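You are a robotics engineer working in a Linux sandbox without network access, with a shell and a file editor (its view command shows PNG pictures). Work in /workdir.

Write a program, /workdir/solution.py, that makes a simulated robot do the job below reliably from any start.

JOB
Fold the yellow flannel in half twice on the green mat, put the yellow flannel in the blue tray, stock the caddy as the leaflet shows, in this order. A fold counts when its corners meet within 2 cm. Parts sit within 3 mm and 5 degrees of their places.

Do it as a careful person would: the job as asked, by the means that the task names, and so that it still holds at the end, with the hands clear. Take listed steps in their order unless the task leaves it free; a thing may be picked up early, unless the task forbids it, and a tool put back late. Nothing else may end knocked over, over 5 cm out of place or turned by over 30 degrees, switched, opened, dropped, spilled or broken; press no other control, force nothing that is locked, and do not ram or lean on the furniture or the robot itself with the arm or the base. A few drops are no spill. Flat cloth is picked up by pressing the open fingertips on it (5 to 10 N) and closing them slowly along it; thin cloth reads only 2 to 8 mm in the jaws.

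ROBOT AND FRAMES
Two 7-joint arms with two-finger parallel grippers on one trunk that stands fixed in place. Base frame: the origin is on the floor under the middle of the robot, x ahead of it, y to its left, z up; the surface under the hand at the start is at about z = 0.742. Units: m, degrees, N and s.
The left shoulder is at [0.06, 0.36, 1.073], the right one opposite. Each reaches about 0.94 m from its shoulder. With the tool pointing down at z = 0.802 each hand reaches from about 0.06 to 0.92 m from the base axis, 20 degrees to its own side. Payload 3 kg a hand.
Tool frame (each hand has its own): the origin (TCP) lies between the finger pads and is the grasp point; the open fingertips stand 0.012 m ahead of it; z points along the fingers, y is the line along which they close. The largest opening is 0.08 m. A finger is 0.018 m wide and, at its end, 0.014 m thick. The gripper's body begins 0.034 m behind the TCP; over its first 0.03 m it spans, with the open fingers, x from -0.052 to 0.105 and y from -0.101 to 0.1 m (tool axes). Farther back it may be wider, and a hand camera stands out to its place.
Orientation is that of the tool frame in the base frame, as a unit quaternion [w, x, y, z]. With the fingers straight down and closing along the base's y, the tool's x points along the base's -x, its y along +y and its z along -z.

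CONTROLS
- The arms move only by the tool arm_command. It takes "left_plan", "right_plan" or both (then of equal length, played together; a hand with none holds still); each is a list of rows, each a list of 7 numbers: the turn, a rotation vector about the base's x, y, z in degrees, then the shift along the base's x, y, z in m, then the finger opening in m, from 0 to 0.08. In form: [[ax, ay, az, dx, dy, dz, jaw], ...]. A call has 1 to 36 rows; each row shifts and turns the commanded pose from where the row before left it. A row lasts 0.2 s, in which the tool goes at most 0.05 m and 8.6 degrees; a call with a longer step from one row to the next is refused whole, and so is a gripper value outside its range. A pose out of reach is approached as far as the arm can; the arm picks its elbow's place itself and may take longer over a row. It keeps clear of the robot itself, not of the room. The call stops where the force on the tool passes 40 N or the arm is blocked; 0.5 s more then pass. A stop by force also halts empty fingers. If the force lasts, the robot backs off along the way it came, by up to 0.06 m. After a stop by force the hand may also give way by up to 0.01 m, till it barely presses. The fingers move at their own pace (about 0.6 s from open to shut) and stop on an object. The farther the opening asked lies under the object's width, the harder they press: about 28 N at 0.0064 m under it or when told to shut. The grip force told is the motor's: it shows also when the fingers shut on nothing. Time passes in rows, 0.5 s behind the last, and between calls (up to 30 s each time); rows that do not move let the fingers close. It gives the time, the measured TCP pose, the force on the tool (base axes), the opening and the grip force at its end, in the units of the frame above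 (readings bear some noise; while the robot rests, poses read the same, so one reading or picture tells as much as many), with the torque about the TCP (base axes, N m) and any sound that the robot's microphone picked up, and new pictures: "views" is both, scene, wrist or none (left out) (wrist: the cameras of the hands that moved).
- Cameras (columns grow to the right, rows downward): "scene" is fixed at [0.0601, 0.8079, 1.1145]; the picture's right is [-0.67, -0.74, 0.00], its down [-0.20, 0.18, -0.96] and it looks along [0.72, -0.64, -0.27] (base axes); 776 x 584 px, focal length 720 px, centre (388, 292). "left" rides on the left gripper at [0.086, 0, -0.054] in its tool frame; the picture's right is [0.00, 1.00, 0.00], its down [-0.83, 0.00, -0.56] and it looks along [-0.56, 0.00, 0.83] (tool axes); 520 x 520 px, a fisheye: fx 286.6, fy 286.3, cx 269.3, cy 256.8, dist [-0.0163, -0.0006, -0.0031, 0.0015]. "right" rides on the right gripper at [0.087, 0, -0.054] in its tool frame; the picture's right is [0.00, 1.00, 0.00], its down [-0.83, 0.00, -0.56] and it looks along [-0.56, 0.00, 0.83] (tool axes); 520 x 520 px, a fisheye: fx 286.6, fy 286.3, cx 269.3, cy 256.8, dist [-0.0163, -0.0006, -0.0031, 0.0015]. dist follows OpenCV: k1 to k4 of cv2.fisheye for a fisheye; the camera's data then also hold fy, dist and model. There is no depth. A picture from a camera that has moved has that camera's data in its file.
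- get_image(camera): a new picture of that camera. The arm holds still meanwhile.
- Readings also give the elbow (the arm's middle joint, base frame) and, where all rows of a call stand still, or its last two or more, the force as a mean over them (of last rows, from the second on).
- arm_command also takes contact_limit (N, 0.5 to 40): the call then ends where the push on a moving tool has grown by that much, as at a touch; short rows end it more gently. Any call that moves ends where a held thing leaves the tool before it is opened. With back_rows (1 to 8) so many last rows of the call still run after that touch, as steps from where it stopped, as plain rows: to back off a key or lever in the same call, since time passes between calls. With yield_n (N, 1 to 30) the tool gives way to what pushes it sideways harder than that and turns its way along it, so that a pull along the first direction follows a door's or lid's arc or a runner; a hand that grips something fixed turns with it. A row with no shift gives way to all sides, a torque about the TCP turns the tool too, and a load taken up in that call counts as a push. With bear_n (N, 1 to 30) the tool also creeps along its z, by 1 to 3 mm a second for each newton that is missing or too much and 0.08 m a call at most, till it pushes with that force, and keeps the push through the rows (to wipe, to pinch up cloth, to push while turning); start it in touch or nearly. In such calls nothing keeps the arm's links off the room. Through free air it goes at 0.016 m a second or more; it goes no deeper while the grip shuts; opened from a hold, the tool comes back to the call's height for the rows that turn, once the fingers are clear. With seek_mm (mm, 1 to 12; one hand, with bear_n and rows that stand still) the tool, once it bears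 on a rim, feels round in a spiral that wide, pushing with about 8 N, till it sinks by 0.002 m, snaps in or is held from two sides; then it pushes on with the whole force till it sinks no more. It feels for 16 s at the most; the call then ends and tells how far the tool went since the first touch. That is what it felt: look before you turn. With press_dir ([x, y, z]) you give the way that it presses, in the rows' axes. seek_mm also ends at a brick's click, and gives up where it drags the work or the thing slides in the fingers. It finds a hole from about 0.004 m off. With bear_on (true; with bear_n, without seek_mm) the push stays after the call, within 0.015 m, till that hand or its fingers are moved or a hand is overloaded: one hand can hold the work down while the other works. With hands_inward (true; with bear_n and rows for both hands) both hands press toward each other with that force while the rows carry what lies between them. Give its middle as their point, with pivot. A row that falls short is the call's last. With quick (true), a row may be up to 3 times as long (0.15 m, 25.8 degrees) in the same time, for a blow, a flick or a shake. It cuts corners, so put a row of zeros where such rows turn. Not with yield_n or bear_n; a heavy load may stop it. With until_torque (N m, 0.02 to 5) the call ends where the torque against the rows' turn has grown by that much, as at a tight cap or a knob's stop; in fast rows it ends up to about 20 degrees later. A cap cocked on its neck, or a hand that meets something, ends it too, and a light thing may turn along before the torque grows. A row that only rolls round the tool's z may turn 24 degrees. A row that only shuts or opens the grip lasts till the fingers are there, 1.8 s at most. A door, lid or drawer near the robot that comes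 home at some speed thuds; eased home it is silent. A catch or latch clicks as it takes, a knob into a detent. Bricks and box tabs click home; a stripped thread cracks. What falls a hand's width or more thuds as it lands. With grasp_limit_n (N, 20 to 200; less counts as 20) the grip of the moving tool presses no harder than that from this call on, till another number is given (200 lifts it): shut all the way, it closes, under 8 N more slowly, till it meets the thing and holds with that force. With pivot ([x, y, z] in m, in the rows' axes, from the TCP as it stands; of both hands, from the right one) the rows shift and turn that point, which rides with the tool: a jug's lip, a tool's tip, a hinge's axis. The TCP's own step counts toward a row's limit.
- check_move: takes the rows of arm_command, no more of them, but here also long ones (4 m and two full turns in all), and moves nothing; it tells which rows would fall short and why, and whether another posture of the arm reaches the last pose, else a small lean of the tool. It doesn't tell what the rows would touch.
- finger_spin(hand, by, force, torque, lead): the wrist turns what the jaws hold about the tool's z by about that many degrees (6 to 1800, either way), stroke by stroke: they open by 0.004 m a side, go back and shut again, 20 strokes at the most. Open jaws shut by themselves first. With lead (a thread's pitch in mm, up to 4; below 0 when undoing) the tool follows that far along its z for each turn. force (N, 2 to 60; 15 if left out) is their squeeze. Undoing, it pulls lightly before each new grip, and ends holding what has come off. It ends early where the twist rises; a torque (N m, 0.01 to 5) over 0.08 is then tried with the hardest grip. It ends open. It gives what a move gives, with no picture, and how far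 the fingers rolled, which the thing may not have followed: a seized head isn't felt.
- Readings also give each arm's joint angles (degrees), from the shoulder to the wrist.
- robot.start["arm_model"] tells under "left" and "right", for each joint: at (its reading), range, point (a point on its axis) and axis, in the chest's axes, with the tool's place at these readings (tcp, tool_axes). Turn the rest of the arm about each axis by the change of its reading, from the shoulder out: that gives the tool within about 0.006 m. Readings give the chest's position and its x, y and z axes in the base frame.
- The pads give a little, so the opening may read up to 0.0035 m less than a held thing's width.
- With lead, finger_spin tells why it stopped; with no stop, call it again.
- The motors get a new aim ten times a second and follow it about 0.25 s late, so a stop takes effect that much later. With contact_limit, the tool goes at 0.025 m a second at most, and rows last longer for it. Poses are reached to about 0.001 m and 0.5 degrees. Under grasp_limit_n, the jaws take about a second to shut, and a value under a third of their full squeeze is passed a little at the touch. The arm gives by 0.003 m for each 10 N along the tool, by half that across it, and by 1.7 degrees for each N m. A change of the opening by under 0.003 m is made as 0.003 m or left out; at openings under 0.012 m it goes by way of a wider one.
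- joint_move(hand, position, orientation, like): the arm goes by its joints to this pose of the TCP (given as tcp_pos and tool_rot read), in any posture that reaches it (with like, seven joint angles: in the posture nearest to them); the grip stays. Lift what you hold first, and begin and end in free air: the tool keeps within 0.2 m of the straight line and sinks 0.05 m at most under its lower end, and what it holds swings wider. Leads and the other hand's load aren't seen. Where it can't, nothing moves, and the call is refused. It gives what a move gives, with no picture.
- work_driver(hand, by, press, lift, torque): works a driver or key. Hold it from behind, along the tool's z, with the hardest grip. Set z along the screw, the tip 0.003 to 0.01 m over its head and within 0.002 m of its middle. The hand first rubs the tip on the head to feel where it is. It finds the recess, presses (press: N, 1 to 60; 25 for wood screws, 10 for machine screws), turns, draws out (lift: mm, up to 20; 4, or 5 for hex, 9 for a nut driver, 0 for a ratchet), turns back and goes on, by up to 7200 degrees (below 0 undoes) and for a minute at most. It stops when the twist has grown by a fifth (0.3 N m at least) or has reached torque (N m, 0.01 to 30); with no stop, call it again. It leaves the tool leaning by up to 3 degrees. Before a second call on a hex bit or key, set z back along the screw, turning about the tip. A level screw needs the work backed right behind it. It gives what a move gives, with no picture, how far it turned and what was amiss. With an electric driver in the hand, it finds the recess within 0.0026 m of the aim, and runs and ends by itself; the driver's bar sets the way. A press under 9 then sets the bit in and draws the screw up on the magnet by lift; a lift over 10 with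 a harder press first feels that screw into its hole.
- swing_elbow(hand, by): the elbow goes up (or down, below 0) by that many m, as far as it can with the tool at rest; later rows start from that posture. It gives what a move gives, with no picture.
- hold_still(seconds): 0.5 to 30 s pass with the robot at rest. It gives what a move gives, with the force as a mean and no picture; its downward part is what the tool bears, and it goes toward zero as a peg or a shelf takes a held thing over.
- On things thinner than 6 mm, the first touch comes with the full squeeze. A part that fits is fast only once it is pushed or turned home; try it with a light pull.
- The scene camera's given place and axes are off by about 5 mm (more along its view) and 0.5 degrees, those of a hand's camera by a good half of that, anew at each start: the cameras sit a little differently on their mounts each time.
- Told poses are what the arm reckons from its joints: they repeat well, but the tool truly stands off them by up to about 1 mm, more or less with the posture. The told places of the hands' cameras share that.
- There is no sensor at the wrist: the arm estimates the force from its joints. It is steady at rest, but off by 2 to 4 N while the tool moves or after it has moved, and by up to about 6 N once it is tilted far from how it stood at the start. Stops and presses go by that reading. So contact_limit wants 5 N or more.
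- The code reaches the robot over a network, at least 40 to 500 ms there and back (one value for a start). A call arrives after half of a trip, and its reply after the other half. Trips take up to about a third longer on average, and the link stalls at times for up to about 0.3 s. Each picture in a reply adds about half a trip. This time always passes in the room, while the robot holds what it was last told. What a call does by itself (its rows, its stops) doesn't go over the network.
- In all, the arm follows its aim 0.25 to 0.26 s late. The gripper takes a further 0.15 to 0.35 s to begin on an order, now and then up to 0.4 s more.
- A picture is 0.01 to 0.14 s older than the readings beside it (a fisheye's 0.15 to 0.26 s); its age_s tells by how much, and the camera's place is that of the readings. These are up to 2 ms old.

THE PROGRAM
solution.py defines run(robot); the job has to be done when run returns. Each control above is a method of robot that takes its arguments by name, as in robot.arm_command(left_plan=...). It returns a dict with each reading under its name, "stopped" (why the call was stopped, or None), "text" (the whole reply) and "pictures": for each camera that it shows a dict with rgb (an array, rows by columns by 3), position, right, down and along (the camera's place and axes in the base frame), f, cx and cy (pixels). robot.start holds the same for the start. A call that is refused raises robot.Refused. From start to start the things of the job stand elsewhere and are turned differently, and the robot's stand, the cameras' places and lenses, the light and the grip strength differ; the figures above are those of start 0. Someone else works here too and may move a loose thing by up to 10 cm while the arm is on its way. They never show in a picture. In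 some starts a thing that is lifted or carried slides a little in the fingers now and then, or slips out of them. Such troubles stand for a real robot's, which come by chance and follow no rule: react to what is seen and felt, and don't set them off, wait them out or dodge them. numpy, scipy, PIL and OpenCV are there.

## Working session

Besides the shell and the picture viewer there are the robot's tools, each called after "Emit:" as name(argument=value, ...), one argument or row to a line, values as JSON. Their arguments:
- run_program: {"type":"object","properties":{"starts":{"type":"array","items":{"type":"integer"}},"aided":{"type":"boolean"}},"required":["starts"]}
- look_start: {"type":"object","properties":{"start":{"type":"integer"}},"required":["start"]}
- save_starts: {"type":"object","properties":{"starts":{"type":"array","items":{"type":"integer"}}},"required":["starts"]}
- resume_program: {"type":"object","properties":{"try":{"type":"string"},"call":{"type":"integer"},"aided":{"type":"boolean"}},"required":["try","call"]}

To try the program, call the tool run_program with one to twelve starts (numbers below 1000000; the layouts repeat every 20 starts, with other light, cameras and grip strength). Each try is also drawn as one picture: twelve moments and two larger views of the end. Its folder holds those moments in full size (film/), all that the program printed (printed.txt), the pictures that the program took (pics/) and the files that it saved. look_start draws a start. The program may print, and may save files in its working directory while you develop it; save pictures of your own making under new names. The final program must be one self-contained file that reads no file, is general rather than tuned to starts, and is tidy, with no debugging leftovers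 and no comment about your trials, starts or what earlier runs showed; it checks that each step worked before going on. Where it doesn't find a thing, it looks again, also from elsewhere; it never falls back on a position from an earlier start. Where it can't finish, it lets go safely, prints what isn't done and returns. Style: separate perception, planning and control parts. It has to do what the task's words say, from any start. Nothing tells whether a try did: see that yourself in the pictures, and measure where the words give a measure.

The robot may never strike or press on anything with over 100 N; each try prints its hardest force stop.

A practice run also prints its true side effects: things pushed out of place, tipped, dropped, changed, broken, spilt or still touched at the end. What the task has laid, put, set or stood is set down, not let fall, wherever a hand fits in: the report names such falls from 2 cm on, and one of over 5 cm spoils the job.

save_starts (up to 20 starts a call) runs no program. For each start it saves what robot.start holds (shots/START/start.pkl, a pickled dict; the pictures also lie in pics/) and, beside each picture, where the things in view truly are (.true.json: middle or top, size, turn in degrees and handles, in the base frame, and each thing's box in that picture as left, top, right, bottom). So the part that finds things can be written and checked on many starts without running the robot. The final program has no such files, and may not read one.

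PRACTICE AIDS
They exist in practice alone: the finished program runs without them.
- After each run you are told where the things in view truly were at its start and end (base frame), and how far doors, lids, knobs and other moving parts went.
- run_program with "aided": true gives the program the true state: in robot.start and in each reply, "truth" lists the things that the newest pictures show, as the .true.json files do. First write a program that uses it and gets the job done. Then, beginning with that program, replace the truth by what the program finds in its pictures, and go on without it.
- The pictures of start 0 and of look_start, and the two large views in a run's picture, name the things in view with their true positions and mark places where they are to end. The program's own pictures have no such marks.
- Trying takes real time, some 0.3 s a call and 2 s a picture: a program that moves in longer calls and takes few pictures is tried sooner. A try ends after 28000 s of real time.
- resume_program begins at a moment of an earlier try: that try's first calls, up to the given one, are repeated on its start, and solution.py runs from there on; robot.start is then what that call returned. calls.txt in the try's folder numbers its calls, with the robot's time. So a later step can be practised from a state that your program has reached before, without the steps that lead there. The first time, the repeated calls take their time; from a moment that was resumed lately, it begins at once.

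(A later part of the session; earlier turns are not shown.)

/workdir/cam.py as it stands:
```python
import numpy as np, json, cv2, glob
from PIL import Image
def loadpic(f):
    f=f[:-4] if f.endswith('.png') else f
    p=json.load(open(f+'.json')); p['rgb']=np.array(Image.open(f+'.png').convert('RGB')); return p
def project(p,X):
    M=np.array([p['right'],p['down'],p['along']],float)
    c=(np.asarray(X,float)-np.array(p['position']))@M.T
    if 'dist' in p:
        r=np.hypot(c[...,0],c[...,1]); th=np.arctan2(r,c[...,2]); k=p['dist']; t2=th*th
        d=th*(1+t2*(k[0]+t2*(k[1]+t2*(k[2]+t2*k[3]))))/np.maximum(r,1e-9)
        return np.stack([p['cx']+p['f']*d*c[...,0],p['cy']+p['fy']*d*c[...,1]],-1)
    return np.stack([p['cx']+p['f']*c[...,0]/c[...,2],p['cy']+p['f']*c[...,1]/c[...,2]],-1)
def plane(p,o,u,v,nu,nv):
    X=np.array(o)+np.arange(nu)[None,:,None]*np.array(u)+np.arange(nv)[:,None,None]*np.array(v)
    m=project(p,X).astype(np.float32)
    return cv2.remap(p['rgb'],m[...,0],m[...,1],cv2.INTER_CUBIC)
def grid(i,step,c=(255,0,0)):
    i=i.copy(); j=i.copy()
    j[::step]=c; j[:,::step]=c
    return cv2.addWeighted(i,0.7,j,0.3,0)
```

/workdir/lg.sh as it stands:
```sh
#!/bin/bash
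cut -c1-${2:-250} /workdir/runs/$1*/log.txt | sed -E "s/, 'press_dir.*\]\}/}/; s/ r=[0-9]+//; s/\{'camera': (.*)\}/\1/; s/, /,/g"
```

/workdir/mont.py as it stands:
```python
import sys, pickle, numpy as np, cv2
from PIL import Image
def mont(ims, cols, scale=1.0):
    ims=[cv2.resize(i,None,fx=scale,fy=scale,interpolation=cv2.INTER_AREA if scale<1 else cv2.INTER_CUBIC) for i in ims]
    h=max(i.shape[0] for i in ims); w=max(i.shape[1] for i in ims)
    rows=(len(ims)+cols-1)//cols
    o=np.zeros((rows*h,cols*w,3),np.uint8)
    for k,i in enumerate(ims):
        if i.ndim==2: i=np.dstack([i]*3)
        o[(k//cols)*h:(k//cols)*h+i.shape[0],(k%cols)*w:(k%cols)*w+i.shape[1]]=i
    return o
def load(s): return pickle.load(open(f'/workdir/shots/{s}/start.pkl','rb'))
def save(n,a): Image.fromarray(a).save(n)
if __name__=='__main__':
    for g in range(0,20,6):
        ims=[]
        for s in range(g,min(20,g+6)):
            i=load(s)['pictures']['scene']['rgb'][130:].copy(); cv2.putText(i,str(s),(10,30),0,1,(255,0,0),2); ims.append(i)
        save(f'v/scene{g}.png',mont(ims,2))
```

```bash
cd /workdir; ./lg.sh 061_start123 190 | sed -n '/^\[21[0-9]\]/,/^\[24[3-9]\]/p' | grep -E '^(held|off|STAGE|mishap|chose|\[.*(lower|grip|line_up>look t|insert>play))' | head -40; ./lg.sh 061_start130 190 | sed -n '/^\[3[0-9]\]/,/^\[7[4-9]\]/p' | grep -E '^(held|off|STAGE|mishap|chose|\[.*(lower|grip|line_up>look t|insert>play|carry))' | head -50; ./lg.sh 061_start122 190 | sed -n '/^\[31\]/,/^\[39\]/p' | grep -vE '^check'
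```

```text
[210] stock_next>take>grip t=314.4   l:[0.6188,0.2702,0.788] F[0.7,-1.1,0.8] T[0.11,-0.05,-0.01] w0.0357 g28.0
[213] insert>line_up>look t= 'left'  [[0.724,-0.105,0.743],[0.807,-0.16,0.743],[0.736,-0.298,0.748],[0.801,-0.217,0.789]] 0.19
held blue bar 0.76 [-0.0004,0.0011,0.0002] 0.0716
off [-0.0013,0.0001,-0.0006] [0.0,0.0,0.1551]
[216] insert>line_up>look t= 'left'  [[0.724,-0.105,0.743],[0.807,-0.16,0.743],[0.736,-0.298,0.748],[0.801,-0.217,0.789]] 0.19
held blue bar 0.74 [-0.0003,0.0008,0.0002] 0.1064
off [0.0001,-0.0002,0.0004] [0.0,0.0,0.1923]
[217] stock_next>insert>lower t=324.1 {'contact_limit': 7} STOP stopped in row 6 (left hand): the force on the tool changed by as much as was asked; the c l:[0.7554,0.1045,0.8144] F[1.
STAGE sank blue bar 0.0147
[220] insert>line_up>look t= 'left'  [[0.724,-0.105,0.743],[0.807,-0.16,0.743],[0.736,-0.298,0.748],[0.801,-0.217,0.789]] 0.19
held blue bar 0.58 [0.0004,0.0002,-0.0001] 0.0898
off [0.0007,-0.0005,0.0002] [0.0,0.0,0.136]
[223] insert>line_up>look t= 'left'  [[0.724,-0.105,0.743],[0.807,-0.16,0.743],[0.736,-0.298,0.748],[0.801,-0.217,0.789]] 0.19
held blue bar 0.66 [0.0004,0.0004,-0.0002] 0.0758
off [-0.0003,-0.0,-0.0004] [-0.0,-0.0,-0.317]
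[224] stock_next>insert>lower t=330.7 {'contact_limit': 7} STOP stopped in row 6 (left hand): the force on the tool changed by as much as was asked; the c l:[0.7555,0.1039,0.8143] F[1.
STAGE sank blue bar 0.015
[227] insert>line_up>look t= 'left'  [[0.724,-0.105,0.743],[0.807,-0.16,0.743],[0.736,-0.298,0.748],[0.801,-0.217,0.789]] 0.19
held blue bar 0.6 [-0.0,-0.0003,-0.0002] 0.1619
off [-0.0006,-0.0,0.0004] [-0.0,-0.0,-0.3446]
[230] insert>line_up>look t= 'left'  [[0.724,-0.105,0.743],[0.807,-0.16,0.743],[0.736,-0.298,0.748],[0.801,-0.217,0.789]] 0.19
held blue bar 0.68 [-0.0002,0.0,0.0001] 0.1388
off [0.0001,0.0006,-0.0004] [0.0,0.0,0.1412]
[233] insert>line_up>look t= 'left'  [[0.724,-0.105,0.743],[0.807,-0.16,0.743],[0.736,-0.298,0.748],[0.801,-0.217,0.789]] 0.19
held blue bar 0.62 [0.0001,-0.0002,-0.0] 0.2442
off [-0.0,-0.0007,-0.0002] [0.0,0.0,0.1291]
[236] insert>line_up>look t= 'left'  [[0.724,-0.105,0.743],[0.807,-0.16,0.743],[0.736,-0.298,0.748],[0.801,-0.217,0.789]] 0.19
held blue bar 0.68 [-0.0,-0.0003,-0.0003] 0.2192
off [0.0001,0.0007,-0.0] [0.0,0.0,0.121]
[238] stock_next>insert>lower t=342.6 {'contact_limit': 7} STOP stopped in row 6 (left hand): the force on the tool changed by as much as was asked; the c l:[0.7557,0.1047,0.8142] F[1.
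[240] stock_next>insert>lower t=360.9 {'contact_limit': 7} STOP stopped in row 2 (left hand): the force on the tool changed by as much as was asked; the c l:[0.7584,0.1061,0.8144] F[0.
STAGE sank blue bar 0.0153
mishap the blue bar does not go into its hole
chose 0.0505 left -30.0 [0.0,0.0] 0.1349 [0.3838,0.195]
[37] stock_next>take>lower t=79.5 {'contact_limit': 7}  l:[0.6675,0.2117,0.7801] F[-0.9,-1.2,0.7] T[0.0,-0.16,-0.08] w0.0439 g0.2
[38] stock_next>take>grip t=80.9   l:[0.6674,0.2118,0.7801] F[-0.7,-1.4,0.5] T[0.04,-0.14,-0.06] w0.0287 g39.3
[39] carry>move>head_for t=84.0   l:[0.7645,0.3756,0.8215] F[-0.3,-1.4,-0.5] T[0.06,-0.21,-0.35] w0.0287 g39.0
[41] insert>line_up>look t= 'left'  [[0.791,-0.049,0.743],[0.863,-0.125,0.743],[0.768,-0.283,0.743],[0.779,-0.192,0.782]] 0.26
held grey bob 0.7937 [0.0012,0.001,-0.0021] 0.0919
off [0.0024,0.0005,-0.0034] [0.0,0.0,0.0]
[44] insert>line_up>look t= 'left'  [[0.791,-0.049,0.743],[0.863,-0.125,0.743],[0.768,-0.283,0.743],[0.779,-0.192,0.782]] 0.26
held grey bob 0.8154 [0.0003,0.0008,-0.0006] 0.0694
off [-0.0006,-0.0,0.0009] [0.0,0.0,0.0]
[47] insert>line_up>look t= 'left'  [[0.791,-0.049,0.743],[0.863,-0.125,0.743],[0.768,-0.283,0.743],[0.779,-0.192,0.782]] 0.26
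held grey bob 0.8308 [0.0003,0.0008,-0.0006] 0.0584
off [-0.0006,-0.0001,0.0009] [0.0,0.0,0.0]
[50] insert>line_up>look t= 'left'  [[0.791,-0.049,0.743],[0.863,-0.125,0.743],[0.768,-0.283,0.743],[0.779,-0.192,0.782]] 0.26
held grey bob 0.8361 [0.0029,0.0004,-0.0038] 1.8467
off [0.0021,0.0007,-0.0038] [0.0,0.0,0.0]
[52] stock_next>insert>lower t=97.7 {'contact_limit': 7} STOP stopped in row 3 (left hand): the force on the tool changed by as much as was asked; the c l:[0.7674,0.377,0.8114] F[-0.3,
STAGE sank grey bob 0.0249
[55] insert>line_up>look t= 'left'  [[0.791,-0.049,0.743],[0.863,-0.125,0.743],[0.768,-0.283,0.743],[0.779,-0.192,0.782]] 0.26
held grey bob 0.7049 [0.0005,0.0003,-0.0015] 1.7696
off [0.001,-0.0009,-0.0014] [0.0,0.0,0.0]
[58] insert>line_up>look t= 'left'  [[0.791,-0.049,0.743],[0.863,-0.125,0.743],[0.768,-0.283,0.743],[0.779,-0.192,0.782]] 0.26
held grey bob 0.8197 [0.0,0.0003,-0.0003] 1.8258
off [-0.001,0.0001,0.0014] [0.0,0.0,0.0]
[61] insert>line_up>look t= 'left'  [[0.791,-0.049,0.743],[0.863,-0.125,0.743],[0.768,-0.283,0.743],[0.779,-0.192,0.782]] 0.26
held grey bob 0.7419 [0.0006,0.0005,-0.0009] 1.8163
off [0.0004,0.0008,-0.0005] [0.0,0.0,0.0]
[64] insert>line_up>look t= 'left'  [[0.791,-0.049,0.743],[0.863,-0.125,0.743],[0.768,-0.283,0.743],[0.779,-0.192,0.782]] 0.26
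held grey bob 0.7705 [0.0004,0.0,-0.0012] 1.8543
off [0.0004,-0.0007,-0.0006] [0.0,0.0,0.0]
[66] stock_next>insert>lower t=112.4 {'contact_limit': 7} STOP stopped in row 3 (left hand): the force on the tool changed by as much as was asked; the c l:[0.7684,0.376,0.8117] F[-1.0
STAGE sank grey bob 0.026
[69] insert>line_up>look t= 'left'  [[0.791,-0.049,0.743],[0.863,-0.125,0.743],[0.768,-0.283,0.743],[0.779,-0.192,0.782]] 0.26
held grey bob 0.7377 [0.0006,0.0004,-0.0005] 1.865
off [-0.0001,0.0001,-0.0008] [0.0,0.0,0.0]
[70] stock_next>insert>lower t=116.8 {'contact_limit': 7} STOP stopped in row 3 (left hand): the force on the tool changed by as much as was asked; the c l:[0.7687,0.376,0.8118] F[0.9,
[72] stock_next>insert>lower t=124.4 {'contact_limit': 7} STOP stopped in row 3 (left hand): the force on the tool changed by as much as was asked; the c l:[0.7654,0.3727,0.7921] F[-1.
STAGE sank grey bob 0.0071
mishap the grey bob does not go into its hole
[74] carry>move>head_for t=128.8   l:[0.6682,0.2116,0.7988] F[-0.2,-2.5,-1.7] T[0.27,-0.04,-0.17] w0.0287 g39.0
[31] work>survey>look t= 'left'  [[0.768,-0.07,0.743],[0.799,-0.175,0.743],[0.661,-0.215,0.743],[0.739,-0.171,0.786]] 0.22
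search caddy 0.9841 [0.8397,0.1977,0.756] 87.1542 0.4446
seated red bar 0.3704 [-0.0001,-0.0,-0.0024]
search red bar 0.9786 [0.6743,0.45,0.7675] 168.268 0.0
seated blue bar 0.411 [0.0001,0.0006,-0.0027]
search blue bar 1.0 [0.6247,0.2439,0.7677] 163.4343 0.0
seated orange bob 0.2798 [0.0004,0.0,0.0061]
search orange bob 0.9643 [0.7134,0.1686,0.7602] 0.0 0.0
seated bottle 0.215 [-0.0002,-0.0006,-0.0004]
search bottle 0.8866 [0.7316,0.3297,0.7765] 0.0 0.0
seated white bar 0.3425 [-0.0,-0.0003,-0.0026]
search white bar 0.9557 [0.5796,0.1577,0.7676] 72.51 0.0
seated grey bob 0.2993 [0.0002,0.0001,0.0032]
search grey bob 0.9515 [0.7321,0.2596,0.7622] 0.0 0.0
STAGE shift [-0.0093,-0.0233,0.0] -27.0 0
[32] draw_caddy_near>choose>possible t=  
chose 0.9152 left -2.8459 [0.4446,-0.0027] -29.8459 [0.3949,-0.2042]
[33] travel>move>head_for t=65.5   l:[0.8162,0.1609,0.8324] F[-0.9,0.0,-0.6] T[0.04,-0.33,0.03] w0.043 g0.1
[34] take>look>wait t=66.7 {'seconds': 0.5} 
[35] draw_caddy_near>take>look t= 'left'  [[0.768,-0.07,0.743],[0.799,-0.175,0.743],[0.661,-0.215,0.743],[0.739,-0.171,0.786]] 0.22
refit caddy 0.9321 [0.8403,0.1982,0.7401] 87.1864 0.4153
[36] take>move>head_for t=69.1   l:[0.8167,0.1623,0.792] F[-1.0,-1.0,-0.4] T[0.13,-0.25,-0.1] w0.043 g0.1
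[37] draw_caddy_near>take>lower t=70.9 {'contact_limit': 7}  l:[0.8162,0.1625,0.7729] F[-0.5,-1.3,-0.6] T[0.22,-0.22,-0.02] w0.043 g0.0
[38] draw_caddy_near>take>grip t=72.7   l:[0.8163,0.1625,0.7733] F[-0.5,-1.1,-0.6] T[0.21,-0.21,-0.02] w0.0 g23.9
[39] draw_caddy_near>take>grip t=74.3   l:[0.8163,0.1625,0.7733] F[-0.4,-1.2,-0.5] T[0.22,-0.23,-0.02] w0.043 g0.1
```

```bash
cd /workdir; cat > t_v.py <<'EOF'
from ds import *
import sys
ims=[]
for a in sys.argv[1:]:
    r,s,n=a.split(':'); d=glob.glob(f'runs/{r}_start{s}')[0]; F=[f for f in sorted(glob.glob(f'{d}/c*.png')) if int(os.path.basename(f)[1:].split('_')[0])<=int(n)]; f=max(F,key=lambda f:int(os.path.basename(f)[1:].split('_')[0]))
    i=cv2.imread(f)[...,::-1].copy(); cv2.putText(i,s+' '+os.path.basename(f)[:-4],(5,20),0,0.6,(255,255,0),2); ims.append(i[:440])
save('v/a.png',mont(ims,3))
EOF
python t_v.py 061:122:168 061:130:208 061:139:161 061:123:240 061:130:48 061:130:72 061:126:104 061:126:142 061:126:158
```

```text
(no output)
```

View /workdir/v/a.png

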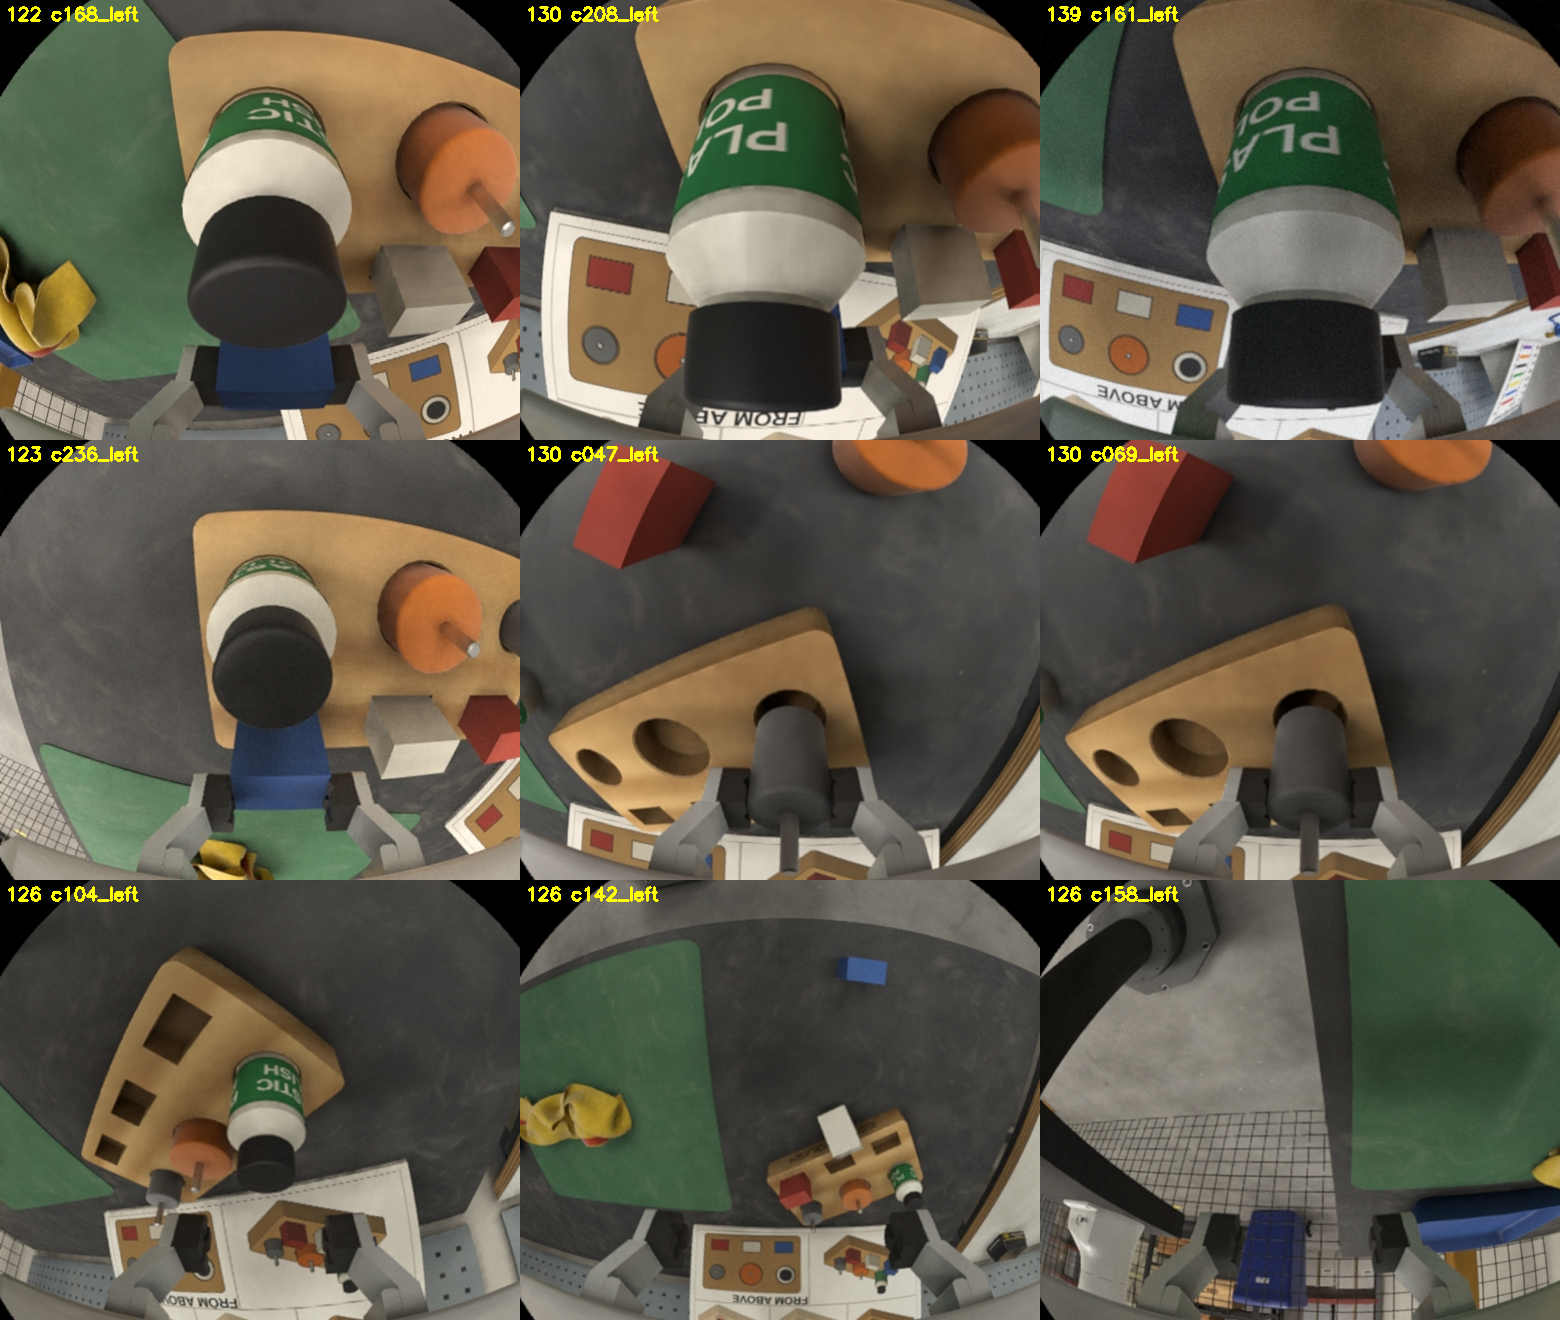

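```bash
cd /workdir; ls; wc -l src/*.py; cat src/a_base.py
```

```text
__pycache__
cam.py
dev.py
ds.py
harness.py
kin.py
lg.sh
mock.py
mont.py
pics
runs
sc.py
shots
show.py
sm.py
solution.py
src
src_048
src_056
src_059
st.py
start0
t_cal.py
t_cal2.py
t_cal3.py
t_first.py
t_h.py
t_h2.py
t_mock.py
t_p.py
t_plan.py
t_plan2.py
t_plan3.py
t_q.py
t_s.py
t_v.py
t_z.py
tm.py
tops.py
two.sh
v
view.py
zoom.py
zv.py
   132 src/a_base.py
   420 src/b_see.py
   445 src/c_parts.py
   122 src/d_ctl.py
   450 src/e_cloth.py
   179 src/f_caddy.py
   288 src/g_stock.py
    22 src/z_run.py
  2058 total
"""Fold the flannel twice on the mat, lay it in the tray, then stock the polishing caddy.

The file has four parts: geometry, perception, planning and control; run() is at the end.
Lengths are in metres, angles in degrees, all places in the robot's base frame.
"""
import copy
import itertools
from dataclasses import dataclass, field, replace
from functools import cached_property, lru_cache

import cv2
import numpy as np
from scipy import ndimage, optimize, spatial
from scipy.spatial.transform import Rotation

# ======================================================================================
# Geometry
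# ======================================================================================

HANDS = ("left", "right")
SHOULDER = {"left": np.array([0.06, 0.36, 1.073]), "right": np.array([0.06, -0.36, 1.073])}
WRIST_BEHIND, WRIST_ASIDE = 0.207, 0.088    # the wrist's centre as seen from the TCP
EASY_STRETCH, FULL_STRETCH = 0.700, 0.713   # shoulder to wrist: with room to spare, and at most
TIP_AHEAD, FINGER_HALF_WIDTH, JAW_MAX = 0.012, 0.009, 0.08
FINGERS_DOWN = Rotation.from_matrix(np.diag([-1.0, 1.0, -1.0]))
MAT_Z, BENCH_Z = 0.742, 0.740
UP, DOWN = np.array([0.0, 0.0, 1.0]), [0.0, 0.0, -1.0]


class Trouble(Exception):
    """A step did not work out; the message says how."""


def unit(v):
    v = np.asarray(v, float)
    return v / max(np.linalg.norm(v), 1e-12)


def heading(angle):
    return np.array([np.cos(np.radians(angle)), np.sin(np.radians(angle))])


def angle_of(v):
    return float(np.degrees(np.arctan2(v[1], v[0])))


def wrap(angle, period=360.0):
    return (angle + period / 2) % period - period / 2


def left_of(v):
    return np.array([-v[1], v[0]])


def at(xy, z):
    return np.array([xy[0], xy[1], z], float)


def turn2d(angle):
    return np.column_stack([heading(angle), left_of(heading(angle))])


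@dataclass(frozen=True, eq=False)
class Pose:
    """A hand's pose: turned by yaw about the vertical, then leant so that the fingers point
    along the level vector lean, by as many degrees as it is long. At yaw 0 the fingers close
    along y and the camera is on the robot's side. Yaw is not wrapped: it follows the wrist."""
    pos: np.ndarray
    yaw: float = 0.0
    lean: np.ndarray = field(default_factory=lambda: np.zeros(2))

    @cached_property
    def rotation(self):
        leaning = Rotation.from_rotvec([self.lean[1], -self.lean[0], 0], degrees=True)
        return leaning * Rotation.from_euler("z", self.yaw, degrees=True) * FINGERS_DOWN

    @cached_property
    def axes(self):
        return self.rotation.as_matrix()

    @staticmethod
    def from_rotation(pos, rotation, near_yaw):
        fingers = rotation.as_matrix()[:, 2]
        lean = unit(fingers[:2]) * np.degrees(np.arccos(np.clip(-fingers[2], -1, 1)))
        rest = rotation.as_matrix().T @ Pose(pos, 0.0, lean).axes
        yaw = np.degrees(np.arctan2(rest[1, 0], rest[0, 0]))
        return Pose(np.asarray(pos, float), near_yaw + wrap(yaw - near_yaw), lean)

    def shifted(self, by):
        return replace(self, pos=self.pos + by)

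    def raised(self, by):
        return self.shifted(by * UP)

    def blend(self, other, share):
        return Pose(self.pos + share * (other.pos - self.pos), self.yaw + share * (other.yaw - self.yaw),
                    self.lean + share * (other.lean - self.lean))


def bearing(hand, pos):
    """The direction from the hand's shoulder to a place."""
    return angle_of(np.asarray(pos)[:2] - SHOULDER[hand][:2])


def wrist_centre(hand, pose):
    """Where the arm's wrist is for this pose, with the elbow up."""
    fingers = pose.axes[:, 2]
    flange = pose.pos - WRIST_BEHIND * fingers
    span = SHOULDER[hand] - flange
    return flange + WRIST_ASIDE * unit(span - (span @ fingers) * fingers)


def stretch(hand, pose):
    """How far from the shoulder the wrist must be for this pose."""
    return np.linalg.norm(wrist_centre(hand, pose) - SHOULDER[hand])


def eased(hand, pose, most=60):
    """The pose, leant further away from the shoulder just as far as the arm's reach asks."""
    away = heading(bearing(hand, pose.pos))
    for tilt in range(0, most + 1, 2):
        leant = replace(pose, lean=pose.lean + tilt * away)
        if stretch(hand, leant) < EASY_STRETCH + 0.005:
            break
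    return leant


def reaching(hand, pos, yaw=0.0, most=60):
    """The most upright pose that the arm reaches at pos."""
    return eased(hand, Pose(np.asarray(pos, float), yaw), most)
```

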